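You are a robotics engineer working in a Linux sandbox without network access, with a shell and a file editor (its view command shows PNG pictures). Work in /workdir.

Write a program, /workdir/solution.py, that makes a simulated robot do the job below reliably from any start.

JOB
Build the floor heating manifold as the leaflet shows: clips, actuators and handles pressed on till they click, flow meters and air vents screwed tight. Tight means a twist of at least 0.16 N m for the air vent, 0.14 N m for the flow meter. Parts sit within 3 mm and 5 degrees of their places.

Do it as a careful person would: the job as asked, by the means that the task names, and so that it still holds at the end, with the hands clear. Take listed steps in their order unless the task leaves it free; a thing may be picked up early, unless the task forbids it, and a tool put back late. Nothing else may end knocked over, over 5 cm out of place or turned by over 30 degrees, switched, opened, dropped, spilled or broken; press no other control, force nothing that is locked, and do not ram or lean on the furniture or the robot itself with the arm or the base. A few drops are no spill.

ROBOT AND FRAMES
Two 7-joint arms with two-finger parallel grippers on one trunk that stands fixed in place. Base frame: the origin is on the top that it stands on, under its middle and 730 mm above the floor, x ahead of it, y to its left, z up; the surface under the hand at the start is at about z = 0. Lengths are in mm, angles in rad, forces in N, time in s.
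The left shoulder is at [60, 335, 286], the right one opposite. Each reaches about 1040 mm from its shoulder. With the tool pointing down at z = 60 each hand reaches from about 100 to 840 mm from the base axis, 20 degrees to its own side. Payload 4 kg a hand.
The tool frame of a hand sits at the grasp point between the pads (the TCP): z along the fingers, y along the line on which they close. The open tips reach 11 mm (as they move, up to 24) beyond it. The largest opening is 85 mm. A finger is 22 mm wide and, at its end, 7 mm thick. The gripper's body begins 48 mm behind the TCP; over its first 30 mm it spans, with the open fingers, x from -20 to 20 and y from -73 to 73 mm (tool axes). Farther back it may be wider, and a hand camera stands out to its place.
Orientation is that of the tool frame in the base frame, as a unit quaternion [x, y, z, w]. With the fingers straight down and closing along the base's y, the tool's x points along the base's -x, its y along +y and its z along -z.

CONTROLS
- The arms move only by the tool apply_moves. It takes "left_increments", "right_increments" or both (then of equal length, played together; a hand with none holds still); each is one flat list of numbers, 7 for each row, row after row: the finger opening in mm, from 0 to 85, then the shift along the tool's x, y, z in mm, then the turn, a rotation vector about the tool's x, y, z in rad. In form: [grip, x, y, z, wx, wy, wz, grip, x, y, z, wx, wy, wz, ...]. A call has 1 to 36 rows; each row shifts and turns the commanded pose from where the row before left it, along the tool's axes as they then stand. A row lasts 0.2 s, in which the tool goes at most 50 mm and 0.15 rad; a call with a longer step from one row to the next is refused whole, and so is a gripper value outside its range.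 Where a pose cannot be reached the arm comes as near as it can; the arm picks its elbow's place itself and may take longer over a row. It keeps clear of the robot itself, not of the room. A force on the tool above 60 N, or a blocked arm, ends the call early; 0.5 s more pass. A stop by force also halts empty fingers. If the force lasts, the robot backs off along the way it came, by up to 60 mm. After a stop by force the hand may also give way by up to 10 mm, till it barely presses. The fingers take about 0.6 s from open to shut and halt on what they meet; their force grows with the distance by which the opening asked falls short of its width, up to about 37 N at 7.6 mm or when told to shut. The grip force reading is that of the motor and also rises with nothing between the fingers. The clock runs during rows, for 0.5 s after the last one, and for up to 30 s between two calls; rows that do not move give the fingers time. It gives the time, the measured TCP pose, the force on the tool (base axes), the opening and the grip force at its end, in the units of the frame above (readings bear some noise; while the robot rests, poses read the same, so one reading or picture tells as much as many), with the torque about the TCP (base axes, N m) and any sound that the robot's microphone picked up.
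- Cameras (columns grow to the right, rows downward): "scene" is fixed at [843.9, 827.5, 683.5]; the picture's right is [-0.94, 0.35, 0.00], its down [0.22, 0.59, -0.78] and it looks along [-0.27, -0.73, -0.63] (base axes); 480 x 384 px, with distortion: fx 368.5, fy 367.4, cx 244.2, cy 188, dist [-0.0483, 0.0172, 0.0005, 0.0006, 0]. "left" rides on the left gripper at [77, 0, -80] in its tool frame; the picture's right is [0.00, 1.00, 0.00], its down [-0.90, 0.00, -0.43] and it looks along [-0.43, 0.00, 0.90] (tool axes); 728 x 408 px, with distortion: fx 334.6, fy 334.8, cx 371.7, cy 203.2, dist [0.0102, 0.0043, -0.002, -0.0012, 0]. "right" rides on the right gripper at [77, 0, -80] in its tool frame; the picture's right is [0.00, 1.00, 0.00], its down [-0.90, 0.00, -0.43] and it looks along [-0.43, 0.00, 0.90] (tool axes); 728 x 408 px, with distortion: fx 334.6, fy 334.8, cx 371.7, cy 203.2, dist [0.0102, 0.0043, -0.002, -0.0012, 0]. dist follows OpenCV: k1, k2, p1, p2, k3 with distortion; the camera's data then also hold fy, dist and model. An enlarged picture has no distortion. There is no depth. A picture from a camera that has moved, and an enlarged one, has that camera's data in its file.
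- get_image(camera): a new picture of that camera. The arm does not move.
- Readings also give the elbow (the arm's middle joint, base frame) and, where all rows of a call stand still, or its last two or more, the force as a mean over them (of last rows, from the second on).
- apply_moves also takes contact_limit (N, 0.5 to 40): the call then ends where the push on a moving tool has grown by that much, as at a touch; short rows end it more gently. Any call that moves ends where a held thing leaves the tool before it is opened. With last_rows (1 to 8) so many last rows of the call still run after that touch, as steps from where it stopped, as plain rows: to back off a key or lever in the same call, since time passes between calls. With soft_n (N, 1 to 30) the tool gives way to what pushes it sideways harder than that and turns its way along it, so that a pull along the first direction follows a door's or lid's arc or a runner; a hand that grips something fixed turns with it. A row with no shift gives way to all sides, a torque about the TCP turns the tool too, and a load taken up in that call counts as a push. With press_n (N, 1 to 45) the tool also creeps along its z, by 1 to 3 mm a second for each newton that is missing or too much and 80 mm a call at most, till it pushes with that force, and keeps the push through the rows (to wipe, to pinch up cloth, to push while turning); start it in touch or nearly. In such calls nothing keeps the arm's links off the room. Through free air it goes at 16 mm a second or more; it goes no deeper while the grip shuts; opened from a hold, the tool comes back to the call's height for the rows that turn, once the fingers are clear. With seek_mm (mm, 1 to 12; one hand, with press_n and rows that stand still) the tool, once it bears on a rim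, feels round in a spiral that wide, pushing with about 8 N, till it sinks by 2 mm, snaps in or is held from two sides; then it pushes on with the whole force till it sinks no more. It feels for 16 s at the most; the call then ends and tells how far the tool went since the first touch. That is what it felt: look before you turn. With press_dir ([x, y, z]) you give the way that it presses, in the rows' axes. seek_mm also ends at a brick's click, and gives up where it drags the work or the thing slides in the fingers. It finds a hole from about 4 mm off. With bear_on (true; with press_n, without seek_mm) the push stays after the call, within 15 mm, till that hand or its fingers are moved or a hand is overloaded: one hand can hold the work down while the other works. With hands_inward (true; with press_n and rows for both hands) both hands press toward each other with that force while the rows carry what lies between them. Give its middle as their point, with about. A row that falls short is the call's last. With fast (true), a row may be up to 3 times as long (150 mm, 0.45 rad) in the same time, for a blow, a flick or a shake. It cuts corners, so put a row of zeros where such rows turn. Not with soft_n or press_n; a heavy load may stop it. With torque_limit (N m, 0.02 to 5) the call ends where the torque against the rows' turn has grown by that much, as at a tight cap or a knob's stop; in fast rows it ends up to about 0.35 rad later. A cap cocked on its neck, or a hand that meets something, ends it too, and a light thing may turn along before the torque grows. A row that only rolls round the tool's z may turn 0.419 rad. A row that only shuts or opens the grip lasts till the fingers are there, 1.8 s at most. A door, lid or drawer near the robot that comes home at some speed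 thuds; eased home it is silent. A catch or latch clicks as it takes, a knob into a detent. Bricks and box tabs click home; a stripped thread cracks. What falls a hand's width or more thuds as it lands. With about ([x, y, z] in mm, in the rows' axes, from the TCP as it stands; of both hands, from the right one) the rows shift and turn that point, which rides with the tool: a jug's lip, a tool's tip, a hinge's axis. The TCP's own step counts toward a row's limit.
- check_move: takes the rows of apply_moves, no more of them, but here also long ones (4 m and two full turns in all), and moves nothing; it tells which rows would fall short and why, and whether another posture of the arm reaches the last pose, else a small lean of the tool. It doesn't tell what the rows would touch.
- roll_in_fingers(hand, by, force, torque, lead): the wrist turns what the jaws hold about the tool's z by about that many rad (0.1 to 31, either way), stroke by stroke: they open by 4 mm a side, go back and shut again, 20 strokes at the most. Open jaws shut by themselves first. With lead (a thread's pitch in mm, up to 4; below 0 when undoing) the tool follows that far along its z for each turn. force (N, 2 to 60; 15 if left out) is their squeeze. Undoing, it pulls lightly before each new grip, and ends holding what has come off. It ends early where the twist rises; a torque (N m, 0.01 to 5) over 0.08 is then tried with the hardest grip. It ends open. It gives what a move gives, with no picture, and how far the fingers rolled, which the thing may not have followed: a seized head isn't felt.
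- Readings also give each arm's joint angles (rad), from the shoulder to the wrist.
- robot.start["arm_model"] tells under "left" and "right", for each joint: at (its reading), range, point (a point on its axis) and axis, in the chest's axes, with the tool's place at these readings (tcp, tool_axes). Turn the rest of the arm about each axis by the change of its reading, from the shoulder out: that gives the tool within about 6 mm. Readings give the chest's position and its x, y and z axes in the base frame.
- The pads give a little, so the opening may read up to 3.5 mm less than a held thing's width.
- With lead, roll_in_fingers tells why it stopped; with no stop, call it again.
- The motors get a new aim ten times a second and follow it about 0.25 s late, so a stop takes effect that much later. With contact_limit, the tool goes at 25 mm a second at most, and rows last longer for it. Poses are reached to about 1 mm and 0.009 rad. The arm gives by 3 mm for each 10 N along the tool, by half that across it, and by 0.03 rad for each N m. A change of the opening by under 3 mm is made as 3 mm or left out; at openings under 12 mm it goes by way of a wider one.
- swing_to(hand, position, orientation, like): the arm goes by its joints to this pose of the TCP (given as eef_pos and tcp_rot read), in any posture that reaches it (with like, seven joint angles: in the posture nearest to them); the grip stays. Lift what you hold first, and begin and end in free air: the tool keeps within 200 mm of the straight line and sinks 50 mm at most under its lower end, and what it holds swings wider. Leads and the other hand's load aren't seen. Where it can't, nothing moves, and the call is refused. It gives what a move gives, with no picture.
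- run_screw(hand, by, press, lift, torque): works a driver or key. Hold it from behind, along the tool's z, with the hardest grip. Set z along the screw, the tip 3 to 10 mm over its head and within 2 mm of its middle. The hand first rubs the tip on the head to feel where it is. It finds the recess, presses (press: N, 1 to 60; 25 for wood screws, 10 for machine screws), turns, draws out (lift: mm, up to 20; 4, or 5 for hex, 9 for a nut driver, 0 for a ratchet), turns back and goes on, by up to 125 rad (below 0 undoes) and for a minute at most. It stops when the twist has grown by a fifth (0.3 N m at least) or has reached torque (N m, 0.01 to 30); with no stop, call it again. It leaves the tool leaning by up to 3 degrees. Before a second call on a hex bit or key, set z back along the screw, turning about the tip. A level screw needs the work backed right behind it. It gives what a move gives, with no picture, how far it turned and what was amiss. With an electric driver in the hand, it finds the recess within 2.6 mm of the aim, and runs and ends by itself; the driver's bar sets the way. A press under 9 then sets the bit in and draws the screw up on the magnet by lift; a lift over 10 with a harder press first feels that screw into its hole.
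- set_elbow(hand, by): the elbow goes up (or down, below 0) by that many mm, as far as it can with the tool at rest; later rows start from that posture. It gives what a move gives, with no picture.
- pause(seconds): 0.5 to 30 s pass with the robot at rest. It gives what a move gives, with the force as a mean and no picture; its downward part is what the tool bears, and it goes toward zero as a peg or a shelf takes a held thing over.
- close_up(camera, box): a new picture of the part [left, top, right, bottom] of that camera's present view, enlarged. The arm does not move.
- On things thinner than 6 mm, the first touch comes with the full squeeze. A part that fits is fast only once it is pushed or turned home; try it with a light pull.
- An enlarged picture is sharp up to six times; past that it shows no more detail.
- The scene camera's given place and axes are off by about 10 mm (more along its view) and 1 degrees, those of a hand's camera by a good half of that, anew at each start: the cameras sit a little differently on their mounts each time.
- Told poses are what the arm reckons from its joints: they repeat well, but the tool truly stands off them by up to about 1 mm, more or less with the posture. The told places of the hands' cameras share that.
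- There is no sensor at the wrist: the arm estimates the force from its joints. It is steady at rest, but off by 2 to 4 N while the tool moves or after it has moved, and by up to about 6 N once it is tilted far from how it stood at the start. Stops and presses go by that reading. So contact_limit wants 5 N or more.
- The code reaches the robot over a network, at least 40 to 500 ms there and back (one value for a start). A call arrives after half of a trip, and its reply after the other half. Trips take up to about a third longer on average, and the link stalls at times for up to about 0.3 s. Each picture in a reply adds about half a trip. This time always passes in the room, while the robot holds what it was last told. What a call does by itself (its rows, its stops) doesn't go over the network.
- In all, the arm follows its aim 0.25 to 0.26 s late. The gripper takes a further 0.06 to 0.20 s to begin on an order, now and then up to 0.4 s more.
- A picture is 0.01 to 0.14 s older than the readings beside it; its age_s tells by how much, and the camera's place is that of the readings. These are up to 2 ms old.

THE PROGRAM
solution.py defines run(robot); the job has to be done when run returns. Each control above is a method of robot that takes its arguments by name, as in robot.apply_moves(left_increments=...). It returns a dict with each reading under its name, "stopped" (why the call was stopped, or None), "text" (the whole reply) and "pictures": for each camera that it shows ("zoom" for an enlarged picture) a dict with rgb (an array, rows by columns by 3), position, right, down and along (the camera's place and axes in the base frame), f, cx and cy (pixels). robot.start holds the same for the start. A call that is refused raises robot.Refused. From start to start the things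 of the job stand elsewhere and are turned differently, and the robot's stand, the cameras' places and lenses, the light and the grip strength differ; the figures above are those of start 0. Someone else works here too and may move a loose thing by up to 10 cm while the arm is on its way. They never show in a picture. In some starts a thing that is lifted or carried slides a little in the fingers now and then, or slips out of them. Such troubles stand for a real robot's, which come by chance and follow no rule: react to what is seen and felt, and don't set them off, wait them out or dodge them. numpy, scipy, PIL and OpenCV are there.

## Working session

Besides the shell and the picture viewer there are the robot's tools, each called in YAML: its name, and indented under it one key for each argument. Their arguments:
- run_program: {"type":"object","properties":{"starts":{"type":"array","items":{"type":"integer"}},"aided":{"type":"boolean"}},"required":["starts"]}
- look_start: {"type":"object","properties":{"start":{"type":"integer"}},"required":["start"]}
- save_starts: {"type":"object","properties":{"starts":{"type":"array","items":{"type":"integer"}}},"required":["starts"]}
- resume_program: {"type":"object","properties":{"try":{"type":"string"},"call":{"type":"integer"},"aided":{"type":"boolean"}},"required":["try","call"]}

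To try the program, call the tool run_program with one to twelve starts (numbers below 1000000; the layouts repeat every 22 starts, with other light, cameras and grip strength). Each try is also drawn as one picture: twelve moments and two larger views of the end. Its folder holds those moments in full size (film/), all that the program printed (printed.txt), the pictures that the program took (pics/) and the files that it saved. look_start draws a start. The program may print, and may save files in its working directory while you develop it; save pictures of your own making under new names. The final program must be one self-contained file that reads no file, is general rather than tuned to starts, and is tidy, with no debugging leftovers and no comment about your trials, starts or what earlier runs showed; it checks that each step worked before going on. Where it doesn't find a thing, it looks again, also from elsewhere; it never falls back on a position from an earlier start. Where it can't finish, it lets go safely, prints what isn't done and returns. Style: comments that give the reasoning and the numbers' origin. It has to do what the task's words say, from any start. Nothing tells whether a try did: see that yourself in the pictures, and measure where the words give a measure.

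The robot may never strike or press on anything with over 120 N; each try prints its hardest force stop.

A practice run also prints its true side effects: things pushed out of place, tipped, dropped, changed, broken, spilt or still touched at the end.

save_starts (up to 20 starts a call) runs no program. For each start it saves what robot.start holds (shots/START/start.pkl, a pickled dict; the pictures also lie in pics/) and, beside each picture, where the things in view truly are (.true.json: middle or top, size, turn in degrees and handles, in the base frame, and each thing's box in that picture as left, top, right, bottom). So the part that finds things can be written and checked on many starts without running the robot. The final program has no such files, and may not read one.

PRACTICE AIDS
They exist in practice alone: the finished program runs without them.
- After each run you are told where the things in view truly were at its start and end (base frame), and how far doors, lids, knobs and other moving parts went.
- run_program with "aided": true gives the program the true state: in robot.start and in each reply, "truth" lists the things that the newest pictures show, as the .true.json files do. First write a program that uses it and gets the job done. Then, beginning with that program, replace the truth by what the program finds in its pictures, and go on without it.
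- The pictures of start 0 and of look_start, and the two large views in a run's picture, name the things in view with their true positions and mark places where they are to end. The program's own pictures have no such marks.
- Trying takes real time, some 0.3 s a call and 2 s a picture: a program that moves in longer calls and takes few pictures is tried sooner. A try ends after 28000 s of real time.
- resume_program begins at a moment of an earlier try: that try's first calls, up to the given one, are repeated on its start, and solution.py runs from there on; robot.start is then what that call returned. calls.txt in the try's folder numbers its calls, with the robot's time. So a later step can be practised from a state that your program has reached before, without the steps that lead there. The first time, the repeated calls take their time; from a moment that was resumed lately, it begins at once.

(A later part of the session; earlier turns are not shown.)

```bash
cd /workdir && cat dev/45_arm.py dev/e3.py dev/e4.py
```

```text
# ---------------------------------------------------------------------------------------------
# An arm.  Its shoulder and wrist are ball joints, so its postures can be worked out directly; the
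# lengths and the joints' ranges are those of the robot's arm model.
# ---------------------------------------------------------------------------------------------

UPPER_ARM, FOREARM, HAND = 420.8, 314.4, 309.5
JOINT_RANGE = np.array([(-3.054, 3.054), (-2.199, 2.199), (-3.054, 3.054), (0.035, 2.531), (-3.054, 3.054), (-2.042, 2.042), (-3.054, 3.054)])
SWIVELS = np.radians(np.arange(-45, 61, 15))  # of the elbow, from straight up toward its own side
DOWN = turn(Y, np.pi)  # fingers down, the camera on the robot's side
UNREACHABLE = 100.0


class Stuck(Exception):
    """A move can't be made, or didn't do what it was meant to."""


class Hopeless(Exception):
    """There is no point in another attempt."""


def zyz(M):
    return np.stack([np.arctan2(M[..., 1, 2], M[..., 0, 2]), np.arccos(M[..., 2, 2].clip(-1, 1)), np.arctan2(M[..., 2, 1], -M[..., 2, 0])], axis=-1)


class Arm:
    def __init__(self, robot, side):
        self.robot, self.side = robot, side
        self.sign = 1 if side == 'left' else -1
        self.shoulder = np.array([60, 335 * self.sign, 286.0])
        self.senses = np.array([-self.sign, 1, self.sign, 1, self.sign, 1, self.sign])
        self.camera, self.grip = Camera(), 85
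        self.load = self.grasp = None  # what the fingers hold, posed in the tool's frame, and how they took it
        self.lost = None  # what last left the fingers, posed where the hand then stopped
        self.whole = None  # the last picture that wasn't enlarged
        self.to_leaflet = None  # from the base frame to that of the sheet, once it has been found
        self.clicked = self.popped = False  # whether a catch was heard to take, or to let go, since these were cleared
        self.note(robot.start)
        self.aim = self.tool  # where the tool is taken to come to rest; the next rows build on it

    def note(self, reply):
        position, quaternion, self.joints, self.force, self.torque, self.opening = (
            np.array(reply[f'{self.side}_{name}'], float)
            for name in ('eef_pos', 'tcp_rot', 'joint angles', 'contact_force', 'ft_torque', 'opening'))
        self.tool = pose(position, Rotation.from_quat(quaternion).as_matrix())
        self.rested = False
        self.clicked |= any(sound in str(reply.get('heard')) for sound in ('snap', 'click'))
        self.popped |= 'pop' in str(reply.get('heard'))
        return reply

    def check_hold(self, reply):
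        """Raises if the load is gone, or the fingers have closed further than it lets them; the pads give by up to 3.5 mm."""
        load = self.load
        if load and (self.opening < 1.5 or 'left the tool' in str(reply['stopped'])):
            self.load, self.lost = None, Thing(load.kind, self.tool @ load.T)
            raise Stuck(f'the {load.kind.name} slipped out of the fingers')
        if load and self.opening < self.grasp.width - 3.5:
            self.grasp = dataclasses.replace(self.grasp, width=float(self.opening))
            raise Stuck(f'the {load.kind.name} has shifted in the fingers')

    @property
    def points(self):
        """The gripper with its load."""
        if self.load is None:
            return hand_points(self.grip)
        return np.vstack([hand_points(int(self.opening)), apply(self.load.T, self.load.kind.shape.skin)]).astype(np.float32)

    def reach(self, T):
        """The line from the shoulder to the wrist."""
        return T[:3, 3] - HAND * T[:3, 2] - self.shoulder

    def postures(self, T):
        """The joint angles for each swivel and either flip of the wrist, and how awkward each is."""
        line = self.reach(T)
        span = np.linalg.norm(line)
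        bend = np.arccos(np.clip((span ** 2 - UPPER_ARM ** 2 - FOREARM ** 2) / (2 * UPPER_ARM * FOREARM), -1, 0.9999))
        lift = np.arctan2(FOREARM * np.sin(bend), UPPER_ARM + FOREARM * np.cos(bend))
        line = line / span
        up = unit(Z - line[2] * line)
        across = np.outer(np.cos(SWIVELS), up) + np.outer(np.sin(SWIVELS), self.sign * np.cross(up, line))
        hinge = np.cross(across, line)
        upper, fore = (np.stack([np.sin(a) * line - np.cos(a) * across, hinge, np.cos(a) * line + np.sin(a) * across], axis=2)
                       for a in (lift, lift - bend))
        arm = np.column_stack([zyz(upper), np.full(len(SWIVELS), bend)])
        wrist = zyz(fore.transpose(0, 2, 1) @ T[:3, :3] * [-1, -1, 1])
        joints = np.vstack([np.hstack([arm, w]) for w in (wrist, wrap(wrist * [1, -1, 1] + [np.pi, 0, np.pi]))]) * self.senses
        spare = np.minimum(joints - JOINT_RANGE[:, 0], JOINT_RANGE[:, 1] - joints).min(1)
        awkward = 5 * np.maximum(0.4 - spare, 0) + 0.4 * np.abs(np.tile(SWIVELS, 2) - 0.15)
        awkward += 0.8 * (joints[:, 5] < 0) + 5 * np.maximum(0.35 - np.abs(joints[:, 5]), 0)  # a flipped or a straight wrist
        if self.to_leaflet is not None:  # the links are 90 mm thick, and the arm picks its elbow's swivel itself
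            elbows = self.shoulder + UPPER_ARM * upper[np.abs(SWIVELS - 0.15) < 0.45, :, 2]
            links = apply(self.to_leaflet, np.linspace(self.shoulder + [[0 * line], [span * line]], elbows, 12))
            awkward += np.interp(np.linalg.norm(links - links.clip(*SHEET), axis=3).min(), (57, 58, 85), (UNREACHABLE, 3, 0))
        return joints, awkward + UNREACHABLE * (spare < 0.1)

    def posture(self, *poses):
        """The easiest posture at the first of some poses from which rows reach the others, and its cost."""
        joints, awkward = map(np.array, zip(*map(self.postures, poses)))
        costs = awkward.max(0) + UNREACHABLE * (np.abs(joints - joints[0]).max((0, 2)) > 1.5)
        return joints[0, costs.argmin()], costs.min()

    def cost(self, *poses):
        return self.posture(*poses)[1]

    def tool_at(self, joints):
        q = joints * self.senses
        T = shift(*self.shoulder) @ pose(R=Rotation.from_euler('ZYZ', q[:3]).as_matrix()) @ shift(z=UPPER_ARM) @ turn(Y, q[3])
        return T @ shift(z=FOREARM) @ pose(R=Rotation.from_euler('ZYZ', q[4:] + [0, 0, np.pi]).as_matrix()) @ shift(z=HAND)

    def is_at(self, T, mm):
        way = inv(self.tool) @ T
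        return np.linalg.norm(way[:3, 3]) < mm and np.linalg.norm(rotvec(way)) < mm / 100

    def fly(self, relief, T, *later, by_way_of=()):
        """Goes to a pose, in a posture that also suits the later ones; over things, if they are in the way."""
        goal, cost = self.posture(T, *later)
        if cost >= UNREACHABLE:
            raise Stuck('a pose is out of reach')
        if (depth := relief.rise(self.aim, self.points)) > -3:
            self.slide(raised(self.aim, depth + 14), 12)
        # Rows are quicker than a swing, but they can't flip the wrist, and they leave the elbow to the arm.
        if goal[5] * self.joints[5] > 0:
            self.follow(self.load and self.low_way(relief, T, goal, by_way_of) or self.high_way(relief, T, goal))
            if self.is_at(T, 8) and (cost < 1.2 or self.load or np.abs(self.joints - goal).max() < 0.2):
                return
        for clearance in (60, 200):  # a swing is refused close to things
            start, end = (self.lifted(W, q, max(relief.rise(W, self.points) + clearance, 0))
                          for W, q in ((self.aim, self.joints), (T, goal)))
            self.follow(self.high_way(relief, self.tool_at(start), start))
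            if self.swing(self.route(relief, self.tool_at(end), end)[0]):
                break
        self.follow(self.high_way(relief, T, goal))
        if not self.is_at(T, 8):
            self.aim = self.tool
            raise Stuck('a flight fell short')

    def route(self, relief, T, goal):
        """Postures that lead to a goal, directly or up, over and down; and the tool's poses on each leg."""
        points, ends = self.points, ((self.aim, self.joints), (T, goal))
        for more in (-np.inf, 8, 40, 90, 160, 250):
            level = max(self.aim[2, 3], T[2, 3]) + more
            route = [self.joints, *(self.lifted(W, q, level - W[2, 3]) for W, q in ends if level > W[2, 3] + 10), goal]
            legs = [[self.tool_at(q) for q in np.linspace(a, b, int(np.abs(a - b).max() / 0.02) + 2)] for a, b in zip(route, route[1:])]
            rises = [relief.rise(W, points) for leg in legs for W in leg[::2]] + [relief.rise(T, points)]
            if max(rises) < max(-12, rises[0] + 3, rises[-1] + 3):
                return route, legs
        raise Stuck('there is no free way')

    def bent(self, legs, T):
        """Legs of poses that were worked out from joint angles, bent so that they begin at the aim and end at T."""
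        first, last = inv(legs[0][0]) @ self.aim, inv(legs[-1][-1]) @ T
        bends = iter(np.linspace(*([*D[:3, 3], *rotvec(D)] for D in (first, last)), sum(map(len, legs))))
        return [[W @ nudge(next(bends)) for W in leg] for leg in legs]

    def high_way(self, relief, T, goal):
        return self.bent(self.route(relief, T, goal)[1], T) if not self.is_at(T, 2) else []

    def low_way(self, relief, T, goal, by_way_of):
        """Legs that take the load past some points and just clear of what lies below, where it can't fall far.

        The hand turns as it would if the joints went straight to the goal.  None if the arm can't follow.
        """
        middle, points = self.load.middle, self.points
        track = polyline([apply(self.aim, middle), *by_way_of, apply(T, middle)], np.abs(goal - self.joints).max() / 0.025)
        poses = self.bent([[self.tool_at(q) for q in np.linspace(self.joints, goal, len(track))]], T)[0]
        span = max(690, *(np.linalg.norm(self.reach(W)) for W in (self.aim, T)))  # the elbow stays bent by 0.7 rad
        poses = [self.drawn_in(shift(*point - apply(W, middle)) @ W, point, span) for point, W in zip(track, poses)]
        heights, steps = np.array([W[2, 3] + relief.rise(W, points) + 14 for W in poses]), np.arange(len(poses))
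        heights[[0, -1]] = np.maximum(heights[[0, -1]], (self.aim[2, 3], T[2, 3]))
        heights = (heights - 4 * np.abs(steps - steps[:, None])).max(1)  # gentle slopes, which the lagging arm keeps to
        poses, joints = [raised(W, z - W[2, 3]) for W, z in zip(poses, heights)], self.joints
        for W in poses[::3]:
            options, awkward = self.postures(W)
            best = (np.abs(options - joints).sum(1) + awkward).argmin()
            if awkward[best] > max(self.cost(self.aim), self.cost(T)) + 2 or np.abs(options[best] - joints).max() > 0.7:
                return None
            joints = options[best]
        up, down = ([raised(A, z) for z in np.linspace(0, B[2, 3] - A[2, 3], 30)] for A, B in ((self.aim, poses[0]), (poses[-1], T)))
        return [up, poses, down]

    def drawn_in(self, T, pivot, span):
        """A pose tipped about a point till the wrist is about within a span of the shoulder."""
        line = self.reach(T)
        lever = np.cross(unit(line), self.shoulder + line - pivot)
        angle = np.clip((np.linalg.norm(line) - span) / np.linalg.norm(lever), 0, 0.5)
        return shift(*pivot) @ turn(unit(lever), angle) @ shift(*-pivot) @ T

    def follow(self, legs):
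        """Goes by rows along legs of poses that lie close together."""
        mm, rad = (22, 0.11) if self.load else (48, 0.145)  # a load goes gently, so that it isn't flung if it slips
        poses = [self.aim]
        for leg in legs:
            for W, after in zip(leg, leg[1:]):
                step = inv(poses[-1]) @ after
                if np.linalg.norm(step[:3, 3]) > mm or np.linalg.norm(rotvec(step)) > rad:
                    poses.append(W)
            if not np.allclose(leg[-1], leg[0], atol=0.01):
                poses += [leg[-1]] * 2  # the still row keeps the lagging arm from cutting the corner
        if len(poses) > 1:
            self.trace(poses[1:] + poses[-1:])
            self.rested = True

    def trace(self, poses, **options):
        """Goes through some poses, a row to each."""
        for i in range(0, len(poses), 36):
            steps = [inv(A) @ B for A, B in zip([self.aim] + poses[i:], poses[i:i + 36])]
            self.aim = poses[i + len(steps) - 1]
            stopped = self.play([[*step[:3, 3], *rotvec(step)] for step in steps], **options)['stopped']
            if stopped:
                raise Stuck(f'a move was stopped: {stopped}')

    def lifted(self, T, joints, height):
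        """A posture like the given one with the tool that much higher, drawn in where the arm is too short."""
        inward = unit((self.shoulder - T[:3, 3]) * [1, 1, 0])
        options = [self.postures(shift(*(d * inward + height * Z)) @ T) for d in (0, 40, 80, 130, -40, -80)]
        q, awkward = map(np.concatenate, zip(*options))
        return q[(awkward + np.abs(q - joints).sum(1) + np.repeat(np.arange(len(options)), len(q) // len(options))).argmin()]

    def swing(self, route):
        """Goes through some postures by the joints; tells whether the robot agreed to."""
        for a, b in zip(route, route[1:]):
            # Short pieces keep the tool near their straight line, as swing_to asks.
            for q in np.linspace(a, b, int(np.abs(a - b)[:6].max() / 0.8) + 2)[1:]:
                T = self.tool_at(q)
                try:
                    reply = self.note(self.robot.swing_to(hand=self.side, position=T[:3, 3].tolist(), like=q.tolist(),
                                                          orientation=Rotation.from_matrix(T[:3, :3]).as_quat().tolist()))
                except self.robot.Refused:
                    return False
                self.aim = self.tool
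                self.check_hold(reply)
        return True

    def play(self, rows, **options):
        flat = [float(x) for row in rows for x in (self.grip, *row)]
        try:
            reply = self.note(self.robot.apply_moves(**{f'{self.side}_increments': flat}, **options))
        except self.robot.Refused as why:
            self.aim = self.tool
            raise Stuck(f'a move was refused: {why}')
        if reply['stopped'] or 'press_n' in options:
            self.aim = self.tool
        self.check_hold(reply)
        return reply

    def slide(self, T, step=20, **options):
        """Goes straight to a pose in rows of step mm; tells whether it got there without a stop."""
        way = inv(self.aim) @ T
        count = min(36, int(max(np.linalg.norm(way[:3, 3]) / step, np.linalg.norm(rotvec(way)) / 0.05)) + 1)
        twist = rotvec(way) / count
        self.aim = T
        stopped = self.play([(*turn(twist, -i)[:3, :3] @ way[:3, 3] / count, *twist) for i in range(count)], **options)['stopped']
        if not stopped and not self.is_at(T, 8):
            self.aim = self.tool
            raise Stuck('a move fell short')
        return not stopped

    def stay(self, rows, **options):
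        return self.play(np.zeros((rows, 6)), **options)

    def roll(self, angle, **options):
        """Turns what the fingers hold, stroke by stroke; gives how far, and whether that ended at the torque asked for."""
        reply = self.note(self.robot.roll_in_fingers(hand=self.side, by=angle, force=20, **options))
        self.aim = self.tool
        return float(reply['fingers rolled']), 'torque' in str(reply['stopped'])

    def fingers(self, opening):
        if opening != self.grip:
            self.grip = opening
            self.stay(1)

    def look(self, point=None, size=None):
        """A picture; with a point, an enlarged one that shows about size mm round it."""
        if not self.rested:  # the arm lags its aim, and a picture lags the readings
            self.stay(1)
            self.rested = True
        self.aim = self.tool  # long moves leave it a few mm off, as the tool's turn is told to 0.002 rad only
        if point is None:
            self.whole = View(self.robot.get_image(camera=self.side)['pictures'][self.side], self.camera, self.tool[:3, 3], self.opening)
            return self.whole
        limits, q = np.array(self.whole.rgba.shape[1::-1]), apply(inv(self.tool @ self.camera.mount), point)
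        half = limits / 2 * np.clip(size * self.whole.f / q[2] / limits[1], 1 / 6, 1)
        middle = np.clip(self.whole.pixels(q), half, limits - half)
        reply = self.robot.close_up(camera=self.side, box=[int(x) for x in (*(middle - half), *(middle + half))])
        return View(reply['pictures']['zoom'], self.camera, self.tool[:3, 3], self.opening, 0.9 * q[2])
import os, re
START = int(re.findall(r'start(\d+)', os.getcwd())[-1]); RNG = np.random.default_rng(START)
_trace = Arm.trace; PLAN = []; MOUNTING = [False]
wrap_method(Job, 'mount', before=lambda *a: MOUNTING.__setitem__(0, True))
wrap_method(Job, 'fetch', before=lambda *a: MOUNTING.__setitem__(0, False))
wrap_method(Job, 'recover', before=lambda *a: MOUNTING.__setitem__(0, False))
TRUE = {'clip': 'saddle clip', 'actuator': 'loop actuator', 'red thermometer': 'dial thermometer', 'blue thermometer': 'dial thermometer'}
def tell(j, kind):
    T = j.robot.get_image(camera='scene').get('truth') or []; T = T['things'] if isinstance(T, dict) else T
    log('   TRUTH', *['%s t%d y%d;' % (j.bench.local(t['centre']).round(), t['tilt'], t['yaw']) for t in T if t['name'] == TRUE.get(kind.name, kind.name)])
def trace(self, poses, **o):
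    if PLAN and MOUNTING[0] and self.load and not o:
        b = JOB[0].bench; P = np.array([apply(W, self.load.middle) for W in poses]); over = b.within(P, MANIFOLD); where = PLAN.pop(0)
        ks = {'man': np.flatnonzero(over)[:-2], 'open': np.flatnonzero(~over), 'lift': [0], 'hover': [len(P) - 1]}[where]
        k = int(RNG.choice(ks)) if len(ks) else len(P) - 1
        _trace(self, poses[:k + 1]); load, self.load = self.load, None
        log('   DROP #%d' % CALLS[0], where, load.kind.name, b.local(P[k]))
        self.grip = self.grasp.width + 10; self.play([np.zeros(6)] * 3); self.slide(raised(self.aim, 12)); self.fingers(0); self.grip = 0; self.load = load
        tell(JOB[0], load.kind); self.stay(1)
        return _trace(self, poses[k + 1:])
    return _trace(self, poses, **o)
Arm.trace = trace
def drops(j, steps):
    j.persist('survey', j.survey); j.persist('clearing', j.clear_site)
    for colour in list(j.bars_to_do): j.persist(BARS[colour].name, lambda: j.lay_bar(colour)); j.bars_to_do.remove(colour)
    j.bench.reserved = (-280, 220), (LANE, 130)
    for n, plan in steps:
        seat = SEATS[n]; PLAN[:] = plan
        try: j.persist(seat, lambda: j.mount(j.fetch(seat), seat)); j.to_do.remove(seat)
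        except Hopeless as e:
            print('GAVE UP', e); tell(j, seat.kind)
            with contextlib.suppress(Stuck): j.recover()
    j.leave(); log('LEFT', [str(SEATS[n]) for n, _ in steps if SEATS[n] in j.to_do])
ATTEMPTS = 6
def EXTRA(j):
    drops(j, [(16, [['lift', 'open', 'open'][START % 3]]), (17, [['man', 'hover', 'open', 'lift'][START % 4]]), (START % 2, ['man']), (2 + START % 2, [['man', 'hover'][START // 2 % 2]])])
CAP = 60 * 60
```

```bash
cd /workdir && cat dev/90_dev.py | head -125; cat ctx.sh; cat dev/v0.py
```

```text
# ======== development harness ========
import pickle, time, traceback
np.set_printoptions(precision=1, suppress=True, linewidth=200)
LOG = open('log.txt', 'w', buffering=1); CALLS = [0]; VIEWS = []; JOB = [None]; LAST = [85]; PICS = [0]
BEGUN = time.time(); TIMES = {}
_print = print
def log(*a): _print(*a, file=LOG)
def print(*a): log('!! #%d' % CALLS[0], *a)
KINDS = {k.name: k for k in [*LOOSE, *BARS.values(), PLATE, WOODWORK, LEAFLET, TRUNK]}
def pack(ts): return [(t.kind.name, t.T.tolist(), float(t.quality)) for t in ts]
def unpack(ts):
    out = []
    for n, T, q in ts:
        out.append(Thing(KINDS[n], np.array(T))); out[-1].quality = q
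    return out
def desc(t):
    b = JOB[0].bench
    return '%s%s t%d q%.2f' % (t.kind.name, b.local(t.middle) if b else '', np.degrees(t.tilt), t.quality)
class Spy:
    def __init__(s, r): s.r = r; s.start = r.start; s.Refused = r.Refused
    def __getattr__(s, name):
        def call(**kw):
            if time.time() - BEGUN > CAP: raise TimeUp()
            CALLS[0] += 1
            t0 = time.time()
            try: d = getattr(s.r, name)(**kw); TIMES[name] = TIMES.get(name, 0) + time.time() - t0
            except s.Refused as e:
                a = JOB[0].arms[kw.get('hand') == 'right']; CALLS[0] -= 1
                log('   REFUSED', name, e, a.joints.round(2).tolist(), np.round(kw.get('like', 0), 2).tolist(), a.tool[:3, 3], np.array(kw.get('position', 0))); raise
            TIMES['sim'] = d.get('clock', TIMES.get('sim', 0))
            side = kw.get('hand') or ('left' if 'left_increments' in kw else 'right' if 'right_increments' in kw else None)
            opts = {k: v for k, v in kw.items() if k not in ('left_increments', 'right_increments', 'hand', 'position', 'orientation', 'like')}
            shut = name == 'apply_moves' and len(kw[side + '_increments']) == 7 and kw[side + '_increments'][0] == 0 and not any(kw[side + '_increments'])
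            if side and ((opts and opts != {'contact_limit': 8}) or d['stopped'] or d.get('heard') or (shut and LAST[0] != 0)):
                b = JOB[0].bench; p = np.array(d[side + '_eef_pos'])
                extra = ' | '.join(l for l in d['text'].split('\n') if not l.startswith(('left', 'right', 'clock', 'chest', 'truth')))
                extra = 'STOP' if 'force on the tool changed' in extra and 'heard' not in extra else extra[:420]
                log('   #%d' % CALLS[0], name[:5], side[0], opts, b.local(p) if b else p, 'F', np.array(d[side + '_contact_force']), 'Mz %.2f' % d[side + '_ft_torque'][2], 'w', d[side + '_opening'], extra)
            if name == 'apply_moves': LAST[0] = kw[side + '_increments'][0]
            return d
        return call
def wrap_method(cls, name, before=None, after=None):
    f = getattr(cls, name)
    def g(*a, **k):
        if before: before(*a, **k)
        r = f(*a, **k)
        if after: after(r, *a, **k)
        return r
    setattr(cls, name, g)
def state(j):
    b = j.bench
    return dict(cams=[(a.camera.mount.tolist(), a.camera.mat.tolist()) for a in j.arms], grips=[a.grip for a in j.arms], busy=[j.arms.index(a) for a in j.busy],
                furniture=pack(b.furniture), bars={c: pack([t]) for c, t in b.bars.items()}, fitted=pack(b.fitted), loose=pack(b.loose),
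                bars_to_do=list(j.bars_to_do), to_do=[SEATS.index(s) for s in j.to_do], calls=CALLS[0],
                loads=[a.load and (pack([a.load]), (a.grasp.tool.tolist(), a.grasp.width, a.grasp.opening)) for a in j.arms])
def restore(j, S):
    for a, (m, mat), g, l in zip(j.arms, S['cams'], S['grips'], S['loads']):
        a.camera.mount, a.camera.mat, a.grip = np.array(m), np.array(mat), g
        if l: a.load = unpack(l[0])[0]; a.grasp = Grasp(np.array(l[1][0]), *l[1][1:])
    j.busy = [j.arms[i] for i in S['busy']]; f = unpack(S['furniture']); j.bench = b = Bench(f[0]); b.furniture = f; b.woodwork = f[1]
    b.bars = {c: unpack(t)[0] for c, t in S['bars'].items()}
    for t in b.bars.values(): t.checked = True
    b.fitted = unpack(S['fitted']); b.loose = unpack(S['loose'])
    j.bars_to_do = S['bars_to_do']; b.reserved = b.reserved if j.bars_to_do else ((-280, 220), (LANE, 130)); j.to_do = [SEATS[i] for i in S['to_do']]; CALLS[0] = S['calls']
    for a in j.arms: a.to_leaflet = inv(f[-1].T @ turn(X, SHEET_SLOPE))
    for a in j.arms: a.whole = View(j.robot.get_image(camera=a.side)['pictures'][a.side], a.camera, a.tool[:3, 3], a.opening)
def checkpoint(j, what):
    log('== #%d %s (cpu %.0f, pics %d, %.0f s, sim %.0f)' % (CALLS[0], what, time.process_time(), PICS[0], time.time() - BEGUN, TIMES.get('sim', 0)))
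    with open('states.txt', 'a') as f: f.write(repr(state(j)) + '\n')
def saw(v, arm, *a, **k):
    PICS[0] += 1; v.tag = CALLS[0]
    with open('views.pkl', 'ab') as f:
        pickle.dump(dict(tag=v.tag, side=arm.side, tool=v.tool, opening=float(v.opening), f=v.f, centre=v.centre, scale=v.scale, mount=arm.camera.mount, mat=arm.camera.mat,
                         png=cv2.imencode('.png', v.rgba)[1].tobytes()), f)
def record(what, views, things, **more):
    with open('fits.pkl', 'ab') as f: pickle.dump(dict(what=what, tags=[v.tag for v in views], things=pack(things), **more), f)
wrap_method(Arm, 'look', after=saw)
wrap_method(Job, 'survey', after=lambda r, j: log('survey', j.bench.frame[:3, 3], '%.1f' % np.degrees(yaw_of(j.bench.frame)), [desc(t) for t in [*j.bench.bars.values(), j.bench.furniture[-1]]], '\n  ' + '; '.join(map(desc, j.bench.loose))))
wrap_method(Job, 'lay_bar', before=lambda j, c: checkpoint(j, 'bar ' + c))
wrap_method(Job, 'fetch', before=lambda j, s: checkpoint(j, 'fetch %s' % s))
wrap_method(Job, 'mount', before=lambda j, a, s: checkpoint(j, 'mount %s' % s))
def updated(r, j, views, centre, radius, *a):
    near = [t for t in j.bench.loose if np.linalg.norm((t.middle - centre)[:2]) < radius]
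    record('update', views, near, centre=centre)
    if radius < 200: log('  #%d update' % CALLS[0], j.bench.local(centre)[:2], '; '.join(map(desc, sorted(near, key=lambda t: np.linalg.norm(t.middle - centre)))))
wrap_method(Job, 'update', after=updated)
wrap_method(Job, 'grip', before=lambda j, a, t, g, *_: log('  take', a.side[0], desc(t), 'w%d/%d c%.1f lean %d z %.1f' % (g.width, g.opening, g.cost, np.degrees(angle_between((t.T @ g.tool)[:3, 2], -Z)) * np.sign((t.T @ g.tool)[2, 0]), (t.T @ g.tool)[2, 3])))
wrap_method(Job, 'put_down', before=lambda j, a, T, **_: log('  put', j.bench.local(T[:3, 3]), 'lean %d' % (np.degrees(angle_between(T[:3, 2], -Z)) * np.sign(T[2, 0])), 'tilt %d' % np.degrees(Thing(a.load.kind, T @ a.load.T).tilt)))
_refine = refine
def refine(thing, views, others=(), **o):
    T0 = thing.T; m0 = thing.middle; q = _refine(thing, views, others, **o)
    if len(views) == 1 and 'doubt' in o:
        inhand = np.allclose(views[0].tool, np.eye(4)); K = np.eye(4) if inhand else JOB[0].bench.frame
        record('hand' if inhand else 'one', views, [thing], before=T0)
        log('   #%d %s %s q%.2f' % (CALLS[0], 'hand' if inhand else 'see', thing.kind.name, q), (thing.middle - m0) @ K[:3, :3], np.degrees(rotvec(thing.T @ inv(T0))))
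    return q
def local_seat(T, j, view, seat, part):
    record('one', [view], [Thing(j.carrier(seat)[0].kind, T @ inv(j.carrier(seat)[1]))]); log('   #%d local bar' % CALLS[0], (T - j.home(seat))[:3, 3] @ j.bench.frame[:3, :3])
wrap_method(Job, 'seat_in', after=local_seat)
wrap_method(Arm, 'swing', before=lambda a, route: log('   swing', a.side[0], *route))
wrap_method(Arm, 'low_way', after=lambda r, a, relief, T, goal, via: log('   low_way', *([len(r[1]), 'top %.0f' % max(apply(W, a.load.middle)[2] for W in r[1])] if r else ['NONE', a.joints, goal]), [JOB[0].bench.local(p)[:2].round().tolist() for p in via]))
wrap_method(Job, 'seek', before=lambda j, a, T, gap: log('   high %.1f' % (a.tool[2, 3] - T[2, 3])))
wrap_method(Job, 'on_seat', after=lambda r, j, s, views: (log('   on_seat', desc(r)), record('update', views, [r])))
_find_bar = find_bar
def find_bar(colour, views, *a):
    t = _find_bar(colour, views, *a); record('update', views, [t])
    log('   #%d find_bar' % CALLS[0], desc(t), np.degrees(Rotation.from_matrix((inv(JOB[0].bench.frame) @ t.T)[:3, :3]).as_euler('xyz'))); return t
def run(robot):
    j = JOB[0] = Job(Spy(robot))
    try:
        if RESUME: restore(j, RESUME)
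        EXTRA(j)
    except Exception:
        log(''.join(l for l in traceback.format_exc().splitlines(True) if l.startswith('  File') or not l.startswith(' '))[-900:])
    import resource; log('== end #%d cpu %.0f pics %d' % (CALLS[0], time.process_time(), PICS[0]), {k: int(v) for k, v in TIMES.items()}, resource.getrusage(0).ru_maxrss // 1000, 'MB')
CAP = 150 * 60
class TimeUp(Exception): pass
def EXTRA(j):
    try: j.work()
    except (Stuck, Hopeless) as e: print('GAVE UP', e)
    j.leave(); log('LEFT', [str(s) for s in j.to_do])
RESUME = None
# ctx.sh RUN CALL BEFORE AFTER
grep -v " swing " runs/$1/log.txt | grep -m1 -B${3:-5} -A${4:-3} "^!! #$2 " | cut -c1-${5:-210}
# offline access to a run's views and fits
import sys,pickle,time,glob,ast; sys.path.insert(0,'.')
for f in sorted(glob.glob('dev/[0-8][0-9]_*.py')): exec(compile(open(f).read(),f,'exec'))
from tool_mont import mont
np.set_printoptions(precision=2,suppress=True,linewidth=170)
KINDS = {k.name: k for k in [*LOOSE, *BARS.values(), PLATE, WOODWORK, LEAFLET, TRUNK]}
def unpack(ts):
    out = []
    for n, T, q in ts:
        out.append(Thing(KINDS[n], np.array(T))); out[-1].quality = q
    return out
def many(f):
    out=[]
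    with open(f,'rb') as h:
        while True:
            try: out.append(pickle.load(h))
            except EOFError: return out
class Run:
    def __init__(s,name):
        s.d='runs/'+name; s.raw={v['tag']:v for v in many(s.d+'/views.pkl')}; s.fits=many(s.d+'/fits.pkl')
        try: s.states=[ast.literal_eval(l.replace('np.float64','').replace('np.int64','')) for l in open(s.d+'/states.txt')]
        except FileNotFoundError: s.states=[]
    def bench(s,tag=0):
        S=([x for x in s.states if x['calls']<=tag] or s.states[:1])[-1]; f=unpack(S['furniture']); b=Bench(f[0]); b.furniture=f; b.woodwork=f[1]
        b.bars={c:unpack(t)[0] for c,t in S['bars'].items()}; b.fitted=unpack(S['fitted']); b.loose=unpack(S['loose']); b.S=S; return b
    def view(s,tag,final=True):
        r=s.raw[tag]; v=View.__new__(View); c=Camera(); c.mount,c.mat=r['mount'],r['mat']
        if final and s.states: c.mount,c.mat=map(np.array,s.bench(tag).S['cams'][r['side']=='right'])
        v.tool,v.camera,v.opening,v.f,v.centre,v.scale=r['tool'],c,r['opening'],r['f'],r['centre'],r['scale']
        v.rgba=cv2.imdecode(np.frombuffer(r['png'],'u1'),-1); v.tag=tag; return v
    def fit(s,tag):
        f=[f for f in s.fits if tag in f['tags']][-1]; vs=[s.view(t) for t in f['tags']]
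        if f['what']=='hand':
            for v in vs: v.tool=np.eye(4)
        return vs,unpack(f['things']),f
def outl(t,view,sp):
    sh=t.kind.shape
    if None in sh.colours and t.kind in (WOODWORK,LEAFLET): sh=Shape([('red',c) for _,c in sh.solids])
    o=outline(sh,inv(view.pose)@t.T,sp)
    return [] if o is None else view.project(apply(t.T,o[0])).clip(-999,2000)
def draw(view,things,sp=3,col=(0,255,0),k=1):
    im=cv2.resize(view.rgba[:,:,2::-1],None,fx=k,fy=k,interpolation=cv2.INTER_CUBIC); im=(255*(im/255.)**0.8).astype('u1')
    for t in things:
        for p in outl(t,view,sp): cv2.circle(im,tuple(np.round(((p+.5)*k-.5)*16).astype(int)),12,col,-1,cv2.LINE_AA,4)
    return im
def crop(view,P,things=(),size=90,out=240):
    c=view.project(np.array(P,float)); h=size/2*view.f/np.linalg.norm(view.pose[:3,3]-P); sc=out/(2*h)
    M=np.array([[sc,0,out/2-sc*c[0]],[0,sc,out/2-sc*c[1]]])
    im=cv2.warpAffine(np.ascontiguousarray(view.rgba[:,:,2::-1]),M,(out,out),flags=cv2.INTER_CUBIC); im=(255*(im/255.)**0.7).astype('u1')
    for t in things:
        for p in outl(t,view,size/45): cv2.circle(im,tuple(np.round((M@[*p,1])*16).astype(int)),12,(0,255,0),-1,cv2.LINE_AA,4)
    return im
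def desc(t,b): return '%s%s t%d q%.2f' % (t.kind.name, b.local(t.middle).round(1), np.degrees(t.tilt), t.quality)
```

```bash
cd /workdir && for s in 0 4 6; do echo "== $s"; grep "^!!\|^LEFT\|DROP\|GAVE" runs/025_start$s/log.txt | cut -c1-170; done
```

```text
== 0
   DROP #117 lift red thermometer [ 295.  -186.2   70.1]
!! #122 red thermometer at -143 mm on the flow bar: the red thermometer slipped out of the fingers
!! #181 red thermometer at -143 mm on the flow bar: the red thermometer does not sit on its seat
!! #317 red thermometer at -143 mm on the flow bar: no red thermometer could be stood up
   DROP #436 man blue thermometer [-143.2  -47.6  127. ]
!! #441 blue thermometer at -143 mm on the return bar: the blue thermometer slipped out of the fingers
!! #620 GAVE UP no blue thermometer is to be found
   DROP #647 man clip [-111.8   43.4  139.9]
!! #652 clip at -110 mm on the flow bar: the clip slipped out of the fingers
!! #666 clip at -110 mm on the flow bar: there is no way to take the clip
!! #676 clip at -110 mm on the flow bar: the clip is not where it was
!! #736 clip at -110 mm on the flow bar: the clip does not find its seat
!! #757 clip at -110 mm on the flow bar: a move was stopped: stopped in row 15 (right hand): the arm was blocked; the commanded pose is now the measured one
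!! #778 clip at -110 mm on the flow bar: a move was stopped: stopped in row 14 (right hand): the arm was blocked; the commanded pose is now the measured one
!! #778 GAVE UP clip at -110 mm on the flow bar: gave up
   DROP #800 man clip [-109.8  -48.2  108.7]
!! #805 clip at -110 mm on the return bar: the clip slipped out of the fingers
!! #872 clip at -110 mm on the return bar: something is in the way of the clip
== 4
   DROP #135 open red thermometer [ -77.4 -134.1   78.1]
!! #140 red thermometer at -143 mm on the flow bar: the red thermometer slipped out of the fingers
!! #266 red thermometer at -143 mm on the flow bar: no red thermometer could be stood up
   DROP #329 man blue thermometer [-142.   -47.5  127.1]
!! #334 blue thermometer at -143 mm on the return bar: the blue thermometer slipped out of the fingers
!! #515 GAVE UP no blue thermometer is to be found
!! #530 clip at -110 mm on the flow bar: the clip slipped out of the fingers
   DROP #560 man clip [-110.6   48.   138.1]
!! #565 clip at -110 mm on the flow bar: the clip slipped out of the fingers
!! #579 clip at -110 mm on the flow bar: there is no way to take the clip
!! #586 clip at -110 mm on the flow bar: there is no way to take the clip
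!! #593 clip at -110 mm on the flow bar: there is no way to take the clip
!! #600 clip at -110 mm on the flow bar: there is no way to take the clip
!! #600 GAVE UP clip at -110 mm on the flow bar: gave up
!! #608 clip at -110 mm on the return bar: there is no way to take the clip
!! #615 clip at -110 mm on the return bar: there is no way to take the clip
!! #622 clip at -110 mm on the return bar: there is no way to take the clip
!! #629 clip at -110 mm on the return bar: there is no way to take the clip
!! #648 clip at -110 mm on the return bar: there is no way to take the clip
!! #655 clip at -110 mm on the return bar: there is no way to take the clip
!! #655 GAVE UP clip at -110 mm on the return bar: gave up
LEFT ['blue thermometer at -143 mm on the return bar', 'clip at -110 mm on the flow bar', 'clip at -110 mm on the return bar']
== 6
!! #41 survey: there is no free way
!! #42 survey: a move fell short
!! #291 red thermometer at -143 mm on the flow bar: no red thermometer could be stood up
   DROP #380 lift red thermometer [291.4   4.2  45.3]
!! #385 red thermometer at -143 mm on the flow bar: the red thermometer slipped out of the fingers
   DROP #470 open blue thermometer [  34.8 -154.2   63.2]
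!! #475 blue thermometer at -143 mm on the return bar: the blue thermometer slipped out of the fingers
   DROP #528 man clip [-109.8    3.4  139.8]
!! #533 clip at -110 mm on the flow bar: the clip slipped out of the fingers
   DROP #604 hover clip [-109.9  -48.1  117.7]
!! #609 clip at -110 mm on the return bar: the clip slipped out of the fingers
!! #642 clip at -110 mm on the return bar: the clip slipped out of the fingers
!! #710 clip at -110 mm on the return bar: the clip does not find its seat
!! #738 clip at -110 mm on the return bar: the clip does not find its seat
!! #766 clip at -110 mm on the return bar: the clip does not find its seat
```

```bash
cd /workdir && sh ctx.sh 025_start0 181 40 6 200; echo ....; sh ctx.sh 025_start0 317 22 12 200
```

```text
   #96 hand return bar q0.52 [ 0.1  0.2 -0.6] [ 0.1 -0.2  0.1]
   #96 hand return bar q0.42 [2.2 0.2 0.2] [0.1 5.5 0.2]
   #96 hand return bar q0.35 [ 1.2  0.2 -0.6] [0.1 5.6 0.2]
   #96 hand return bar q0.35 [-1.3  0.1  0.6] [-0.2 -4.5  0.2]
   #98 apply l {'contact_limit': 8} [-27.8 -48.   59.6] F [ 0.2  1.5 -4.5] Mz 0.13 w 29.5 STOP
   #103 see return bar q0.57 [0.  0.2 0.2] [ 0.2 -0.1 -0.1]
== #103 fetch red thermometer at -143 mm on the flow bar (cpu 50, pics 33, 644 s, sim 257)
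  #110 update [ 314.3 -188.7] red thermometer[ 314.4 -188.6   37. ] t0 q0.86; blue thermometer[ 244.4 -188.4   37.1] t0 q0.83
  take l red thermometer[ 314.4 -188.6   37. ] t0 q0.86 w38/54 c0.9 lean 0 z 63.9
   #113 see red thermometer q0.94 [ 0.1 -0.3 -0.2] [0.  0.  0.2]
   #115 apply l {} [ 314.4 -188.9   64.4] F [-1.1  0.2  0.3] Mz 0.06 w 37.7 
== #115 mount red thermometer at -143 mm on the flow bar (cpu 53, pics 37, 686 s, sim 280)
   low_way 135 top 127 [[-143.0, -125.0]]
   DROP #117 lift red thermometer [ 295.  -186.2   70.1]
   #120 apply l {} [ 295.3 -185.7  109.8] F [-0.3  1.2 -0.1] Mz -0.07 w 0.0 
   TRUTH [ 296. -187.   53.] t0 y88; [ 245. -189.   36.] t0 y90;
!! #122 red thermometer at -143 mm on the flow bar: the red thermometer slipped out of the fingers
  #130 update [ 295.4 -185.7] red thermometer[ 294.6 -186.2   47.4] t15 q0.36; blue thermometer[ 244.5 -188.6   37.2] t0 q0.87; air vent[ 210.4 -100.4   30. ] t90 q0.72
== #130 fetch red thermometer at -143 mm on the flow bar (cpu 55, pics 40, 725 s, sim 300)
  #138 update [-512.8  257.3] red thermometer[-578.3  249.8   20.8] t103 q0.40
  #145 update [-578.3  249.8] 
  take l red thermometer[ 292.5 -187.8   54.3] t18 q0.59 w38/54 c0.8 lean -18 z 79.8
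   #157 see red thermometer q0.60 [-0.6 -0.8 -0. ] [ 0. -0. -1.]
   #159 apply l {} [ 299.9 -183.8   81. ] F [0.1 0.3 1.1] Mz -0.01 w 38.4 
== #159 mount red thermometer at -143 mm on the flow bar (cpu 63, pics 51, 810 s, sim 372)
   low_way 129 top 127 [[-143.0, -125.0]]
   #163 hand red thermometer q0.47 [ 0.  -0.1  3.5] [0.1 0.1 0. ]
   #163 hand red thermometer q0.47 [ 0.  -0.1 -0.4] [0.1 0.  0. ]
   #163 hand red thermometer q0.47 [ 0.  -0.  -4.1] [0.1 0.  0. ]
   #163 hand red thermometer q0.28 [0.  0.2 2.1] [ 0.2 -0.   0. ]
   #164 local bar [-0.3 -0.4  0. ]
   #166 apply l {'contact_limit': 5} [-143.    48.   140.6] F [-1.   1.7  0.3] Mz 0.06 w 38.4 STOP
   #167 apply l {'press_n': 5} [-142.5   48.1  139.8] F [-2.3  2.8  3.4] Mz 0.06 w 38.4 
   high 11.8
   #168 apply l {'press_n': 6} [-142.6   48.2  139.3] F [-2.   4.1  6.2] Mz 0.06 w 38.4 
   #169 apply l {'press_n': 9, 'seek_mm': 3} [-138.4   49.2  127.9] F [0.3 1.  1.1] Mz 0.07 w 38.4 the left tool went since the first touch: [-0.8, 4.0, -11.3] | stopped in row 3 (left hand): it sank 
   #170 apply l {'press_n': 2} [-138.3   49.1  127.9] F [0.  0.5 0.7] Mz 0.08 w 38.4 
   #174 local bar [-0.7 -1.6 -0. ]
   #174 see red thermometer q-0.17 [-0.1 -0.   0.3] [ 0.4 -0.2  0.6]
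   on_seat red thermometer[-144.1   49.    96.1] t5 q-0.28
!! #181 red thermometer at -143 mm on the flow bar: the red thermometer does not sit on its seat
== #182 fetch red thermometer at -143 mm on the flow bar (cpu 65, pics 57, 889 s, sim 409)
  #205 update [-78.8 152.9] red thermometer[-77.4 150.7  12.4] t51 q0.73
  take l red thermometer[-77.4 150.7  12.4] t51 q0.73 w40/54 c1.7 lean 0 z 26.5
   #210 see red thermometer q0.87 [-0.7 -0.2  0.1] [ 0. -0.  0.]
   #212 apply l {} [-70.4 140.   27. ] F [-0.8  0.7  1.2] Mz 0.07 w 36.7 
  put [  32.2 -165.2   41.9] lean 0 tilt 51
....
  #286 update [-180.1 -160.5] red thermometer[-191.5 -165.8   39.3] t131 q0.75; red handle[-271.1 -125.8   23.5] t89 q0.83; clip[-258.4 -218.6   24. ] t89 q0.60
  take r red thermometer[-191.5 -165.8   39.3] t131 q0.75 w38/54 c2.0 lean -35 z 45.1
   #289 see red thermometer q0.61 [-0.9 -0.1  0.2] [ 0.   0.  -0.2]
   #291 apply r {} [-177.6 -160.5   45.3] F [ 1.  -1.9  1.9] Mz 0.02 w 37.2 
  put [-183.3 -160.    43. ] lean 45 tilt 51
   low_way 64 top 62 []
   #294 hand red thermometer q0.51 [ 1.3 -0.2 -0.2] [-0.   2.9  0.1]
   #294 hand red thermometer q0.50 [ 3.7 -0.2 -2.3] [0.  3.6 0.1]
   #294 hand red thermometer q0.49 [ 6.  -0.2 -4.5] [0.  4.2 0.1]
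   #294 hand red thermometer q0.50 [-1.7 -0.2  2.5] [-0.   2.2  0.1]
   #296 apply r {'contact_limit': 5} [-182.9 -159.9   44.3] F [-0.6 -5.9  3.1] Mz -0.09 w 37.2 STOP
  #305 update [-179.8 -159.8] red thermometer[-184.9 -160.    31.1] t180 q0.84; red handle[-271.  -125.9   23.5] t90 q0.70; clip[-258.4 -218.9   24. ] t90 q0.70
  take r red thermometer[-184.9 -160.    31.1] t180 q0.84 w6/22 c3.0 lean -35 z 56.7
   #308 see red thermometer q0.86 [-1.  -0.6  0.1] [ 0.1  0.1 -0.7]
   #310 apply r {} [-193.1 -166.    56.9] F [-0.9 -3.1  6.6] Mz -0.13 w 6.0 
  put [-204.8 -166.6   42.8] lean 54 tilt 90
   low_way 128 top 72 []
   #313 hand red thermometer q0.81 [ 0.4 -0.  -0.1] [-0.1 -2.1  0.1]
   #313 hand red thermometer q0.82 [ 3.6 -0.  -2.2] [-0.1 -2.3  0.1]
   #313 hand red thermometer q0.57 [ 4.5  0.1 -3.7] [ 0.   4.2 -0. ]
   #313 hand red thermometer q0.81 [-3.6 -0.1  2.5] [-0.2 -2.   0.1]
   #315 apply r {'contact_limit': 5} [-205.7 -166.8   43.6] F [-2.2 -5.7  6.5] Mz -0.36 w 6.0 
!! #317 red thermometer at -143 mm on the flow bar: no red thermometer could be stood up
== #318 fetch red thermometer at -143 mm on the flow bar (cpu 118, pics 95, 1415 s, sim 730)
  #325 update [-180.8 -160. ] red thermometer[-178.9 -161.3   34. ] t89 q0.67; red handle[-271.1 -125.7   23.5] t89 q0.79; clip[-258.4 -218.7   24. ] t90 q0.70
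  take r red thermometer[-178.9 -161.3   34. ] t89 q0.67 w38/54 c1.8 lean -25 z 48.8
   #328 see red thermometer q0.88 [-0.   0.4 -0.2] [-0.1 -0.  -0.2]
   #330 apply r {} [-164.2 -157.    49.3] F [ 1.3 -0.7  3.1] Mz -0.05 w 37.7 
  put [-182.7 -161.6   48.9] lean 13 tilt 51
   low_way 113 top 53 []
   #333 hand red thermometer q0.85 [ 0.2 -0.2 -0.7] [ 0.  -2.5  0. ]
   #333 hand red thermometer q0.85 [ 1.1 -0.2 -4.5] [ 0.  -2.4  0. ]
   #333 hand red thermometer q0.70 [-1.8  0.1 -1.2] [ -0.  -10.4   0. ]
   #333 hand red thermometer q0.85 [-1.  -0.2  4. ] [ 0.  -2.7  0. ]
   #335 apply r {'contact_limit': 5} [-181.8 -161.4   49.4] F [ 1.4 -2.4  4.6] Mz -0.02 w 37.7 
```

```bash
cd /workdir && sh ctx.sh 025_start4 266 28 14 200; echo ....; sh ctx.sh 025_start6 291 28 14 200
```

```text
   low_way 65 top 51 []
   #222 hand red thermometer q0.79 [-0.7 -0.1  1.5] [ 0.   2.5 -0. ]
   #222 hand red thermometer q0.79 [ 1.1 -0.1 -1.9] [ 0.   2.7 -0. ]
   #222 hand red thermometer q0.81 [ 2.9 -0.1 -5.2] [ 0.   3.1 -0. ]
   #222 hand red thermometer q0.78 [-3.  -0.1  5.7] [-0.   2.1 -0. ]
   #224 apply r {'contact_limit': 5} [-200.8 -180.2   48.5] F [2.8 0.  4. ] Mz -0.25 w 38.0 
  #233 update [-200.4 -180.1] red thermometer[-210.4 -189.7   40.5] t132 q0.70; red handle[-296.2 -182.6   23.5] t89 q0.79
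  take r red thermometer[-210.4 -189.7   40.5] t132 q0.70 w38/54 c2.0 lean 44 z 44.7
   #236 see red thermometer q0.89 [-0.1  0.2 -0.3] [0.  0.  0.5]
   #238 apply r {} [-196.5 -179.5   45.5] F [2.2 0.  1.9] Mz -0.21 w 37.3 
  put [-158.5 -180.    44.6] lean -35 tilt 51
   low_way 103 top 79 []
   #241 hand red thermometer q0.74 [-6.3 -0.1  0.9] [-0.  -0.8 -0. ]
   #241 hand red thermometer q0.22 [ 0.4 -0.3  0.7] [ 0.  -1.4 -0. ]
   #241 hand red thermometer q0.19 [-1.1  0.  -2.1] [-0.  -3.4  0. ]
   #241 hand red thermometer q0.74 [-3.3 -0.1  4.9] [-0.  -0.9 -0. ]
   #243 apply r {'contact_limit': 5} [-151.7 -179.7   42.2] F [ 2.7 -1.   3.3] Mz -0.25 w 37.3 
  #252 update [-159.6 -179.6] red thermometer[-155.7 -179.2   31.1] t180 q0.78
  take r red thermometer[-155.7 -179.2   31.1] t180 q0.78 w6/22 c3.0 lean -34 z 56.7
   #256 see red thermometer q0.82 [ 0.9 -0.1  0.1] [-0.1 -0.   2.5]
   #259 apply r {} [-146.8 -175.7   56.7] F [ 3.1 -0.9  1.5] Mz -0.25 w 5.9 
  put [-222.2 -192.8   42.8] lean 55 tilt 90
   low_way 40 top 59 []
   #262 hand red thermometer q0.82 [ 0.4 -0.1 -1. ] [ 0.2 -1.4 -0.1]
   #262 hand red thermometer q0.82 [ 3.6 -0.1 -3.2] [ 0.2 -1.5 -0.1]
   #262 hand red thermometer q0.82 [ 6.8 -0.1 -5.4] [ 0.2 -1.6 -0.1]
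   #262 hand red thermometer q0.83 [-3.6 -0.1  1.7] [ 0.1 -1.2 -0.1]
   #264 apply r {'contact_limit': 5} [-222.3 -192.6   43.4] F [-2.  -1.5 -0.3] Mz -0.21 w 5.9 STOP
!! #266 red thermometer at -143 mm on the flow bar: no red thermometer could be stood up
== #267 fetch red thermometer at -143 mm on the flow bar (cpu 96, pics 75, 1406 s, sim 737)
  #274 update [-200.1 -179.9] red thermometer[-200.8 -178.    36.1] t95 q0.75; red handle[-295.8 -182.6   23.5] t89 q0.73
  take r red thermometer[-200.8 -178.    36.1] t95 q0.75 w38/54 c1.8 lean -24 z 49.2
   #277 see red thermometer q0.83 [2.4 1.1 0.1] [ 0.1  0.1 -0.6]
   #280 apply r {} [-185.6 -169.3   50.1] F [ 3.9 -0.3  1.7] Mz -0.30 w 37.6 
  put [-201.4 -141.4   47.5] lean 19 tilt 51
   low_way 123 top 52 []
   #283 hand red thermometer q0.80 [-0.4 -0.   1.9] [0.  2.7 0.1]
   #283 hand red thermometer q0.80 [ 0.9 -0.1 -1.8] [0.  2.8 0.1]
   #283 hand red thermometer q0.68 [-1.2 -0.1  0.6] [-0.  -6.2 -0.1]
   #283 hand red thermometer q0.80 [-2.  -0.   6.6] [0.  2.5 0.1]
   #285 apply r {'contact_limit': 5} [-200.9 -140.9   50.1] F [2.9 0.2 0.1] Mz -0.04 w 37.6 STOP
  #294 update [-199.5 -139.5] red thermometer[-198.9 -140.    27.4] t51 q0.69; red handle[-296.2 -182.6   23.5] t89 q0.75; actuator[-299.2 -100.    40. ] t0 q0.72
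  take r red thermometer[-198.9 -140.    27.4] t51 q0.69 w38/54 c0.3 lean 51 z 44.2
....
   #239 hand red thermometer q0.58 [ 0.7  0.1 -0.2] [-0.  -1.1  0.1]
   #239 hand red thermometer q0.58 [-1.   0.1 -3.4] [-0.  -0.9  0. ]
   #239 hand red thermometer q0.10 [-0.2  0.   0.9] [-0.   0.7  0. ]
   #239 hand red thermometer q0.34 [ 0.3 -0.  -0.3] [-0.  -7.1  0. ]
   #241 apply r {'contact_limit': 5} [-181.4 -161.5   46.6] F [ 0.  -0.8  4.9] Mz 0.02 w 37.2 
  #250 update [-180.1 -160.2] red thermometer[-178.3 -157.9   31.1] t180 q0.87; clip[-258.2 -185.3   24. ] t90 q0.70
  take r red thermometer[-178.3 -157.9   31.1] t180 q0.87 w6/22 c3.0 lean -35 z 56.7
   #253 see red thermometer q0.87 [ 0.8 -0.9  0.1] [ 0.   0.1 -5.9]
   #256 apply r {} [-172.9 -166.7   57. ] F [ 0.3 -0.2 -0.4] Mz -0.23 w 6.0 
  put [  13.3 -184.8   42.8] lean 54 tilt 90
   low_way 107 top 86 []
   #259 hand red thermometer q0.81 [ 0.2  0.1 -0.4] [-0.1 -1.9  0. ]
   #259 hand red thermometer q0.81 [ 3.4  0.1 -2.6] [-0.1 -2.   0. ]
   #259 hand red thermometer q0.81 [ 6.6  0.1 -4.7] [-0.1 -2.1  0. ]
   #259 hand red thermometer q0.81 [-3.8  0.1  2.3] [-0.1 -1.7  0. ]
   #261 apply r {'contact_limit': 5} [  13.5 -185.1   43.2] F [ 0.9  0.8 -0.3] Mz 0.05 w 6.0 STOP
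  #270 update [  20.2 -160.1] red thermometer[  19.3 -159.3   34. ] t90 q0.71; clip[-38.8 -78.8  31.7] t26 q0.37
  take l red thermometer[  19.3 -159.3   34. ] t90 q0.71 w38/54 c1.8 lean 19 z 48.5
   #274 see red thermometer q0.74 [-0.6  0.9  0. ] [-0.  -0.  -1.1]
   #277 apply l {} [  21.7 -144.4   49.4] F [-0.3 -1.6 -0.8] Mz 0.12 w 37.6 
  put [-181.5 -161.5   47.5] lean -18 tilt 51
   low_way 122 top 79 []
   #280 hand red thermometer q0.78 [ 2.6  0.3 -1.2] [-0.1  6.3  0.4]
   #280 hand red thermometer q0.77 [ 1.   0.2 -4.5] [-0.1  6.7  0.4]
   #280 hand red thermometer q0.44 [-3.2 -0.   1.1] [-0.  -1.9  0.1]
   #280 hand red thermometer q0.09 [ 0.1 -0.   0.6] [-0.  -0.3  0. ]
   #282 apply l {'contact_limit': 5} [-182.3 -161.5   48.1] F [-0.1 -2.6  1.3] Mz -0.08 w 37.6 
  #291 update [-180.5 -160.2] red thermometer[-191.8 -170.    39.4] t132 q0.72; clip[-258.4 -185.5   24. ] t90 q0.72
!! #291 red thermometer at -143 mm on the flow bar: no red thermometer could be stood up
== #292 fetch red thermometer at -143 mm on the flow bar (cpu 119, pics 84, 1438 s, sim 775)
  take r red thermometer[-191.8 -170.    39.4] t132 q0.72 w38/54 c1.8 lean -19 z 47.9
   #296 see red thermometer q0.55 [-0.1 -0.1  0.2] [ 0.   0.  -0.4]
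   #298 apply r {} [-183.8 -163.3   48.6] F [ 1.6 -0.9  3. ] Mz -0.12 w 37.2 
  put [-180.8 -156.9   48.3] lean 22 tilt 90
   low_way 77 top 60 []
   #301 hand red thermometer q0.54 [ 0.7  0.1 -0. ] [ 0.   3.7 -0.1]
   #301 hand red thermometer q0.54 [ 1.3  0.  -2.4] [ 0.   4.4 -0.1]
   #301 hand red thermometer q0.35 [-0.3  0.   1. ] [-0.  -0.3  0. ]
   #301 hand red thermometer q0.54 [0.3 0.1 2.4] [ 0.   2.6 -0. ]
   #303 apply r {'contact_limit': 5} [-180.3 -158.2   48.3] F [-0.1  1.6  0.2] Mz -0.07 w 37.2 STOP
  #312 update [-179.8 -160.2] red thermometer[-178.7 -160.7   34. ] t89 q0.63; clip[-258.1 -185.3   24. ] t90 q0.69
  take l red thermometer[-178.7 -160.7   34. ] t89 q0.63 w38/54 c1.8 lean 19 z 48.5
   #316 see red thermometer q0.73 [-0.4 -1.1  0.1] [0.  0.  0.1]
```

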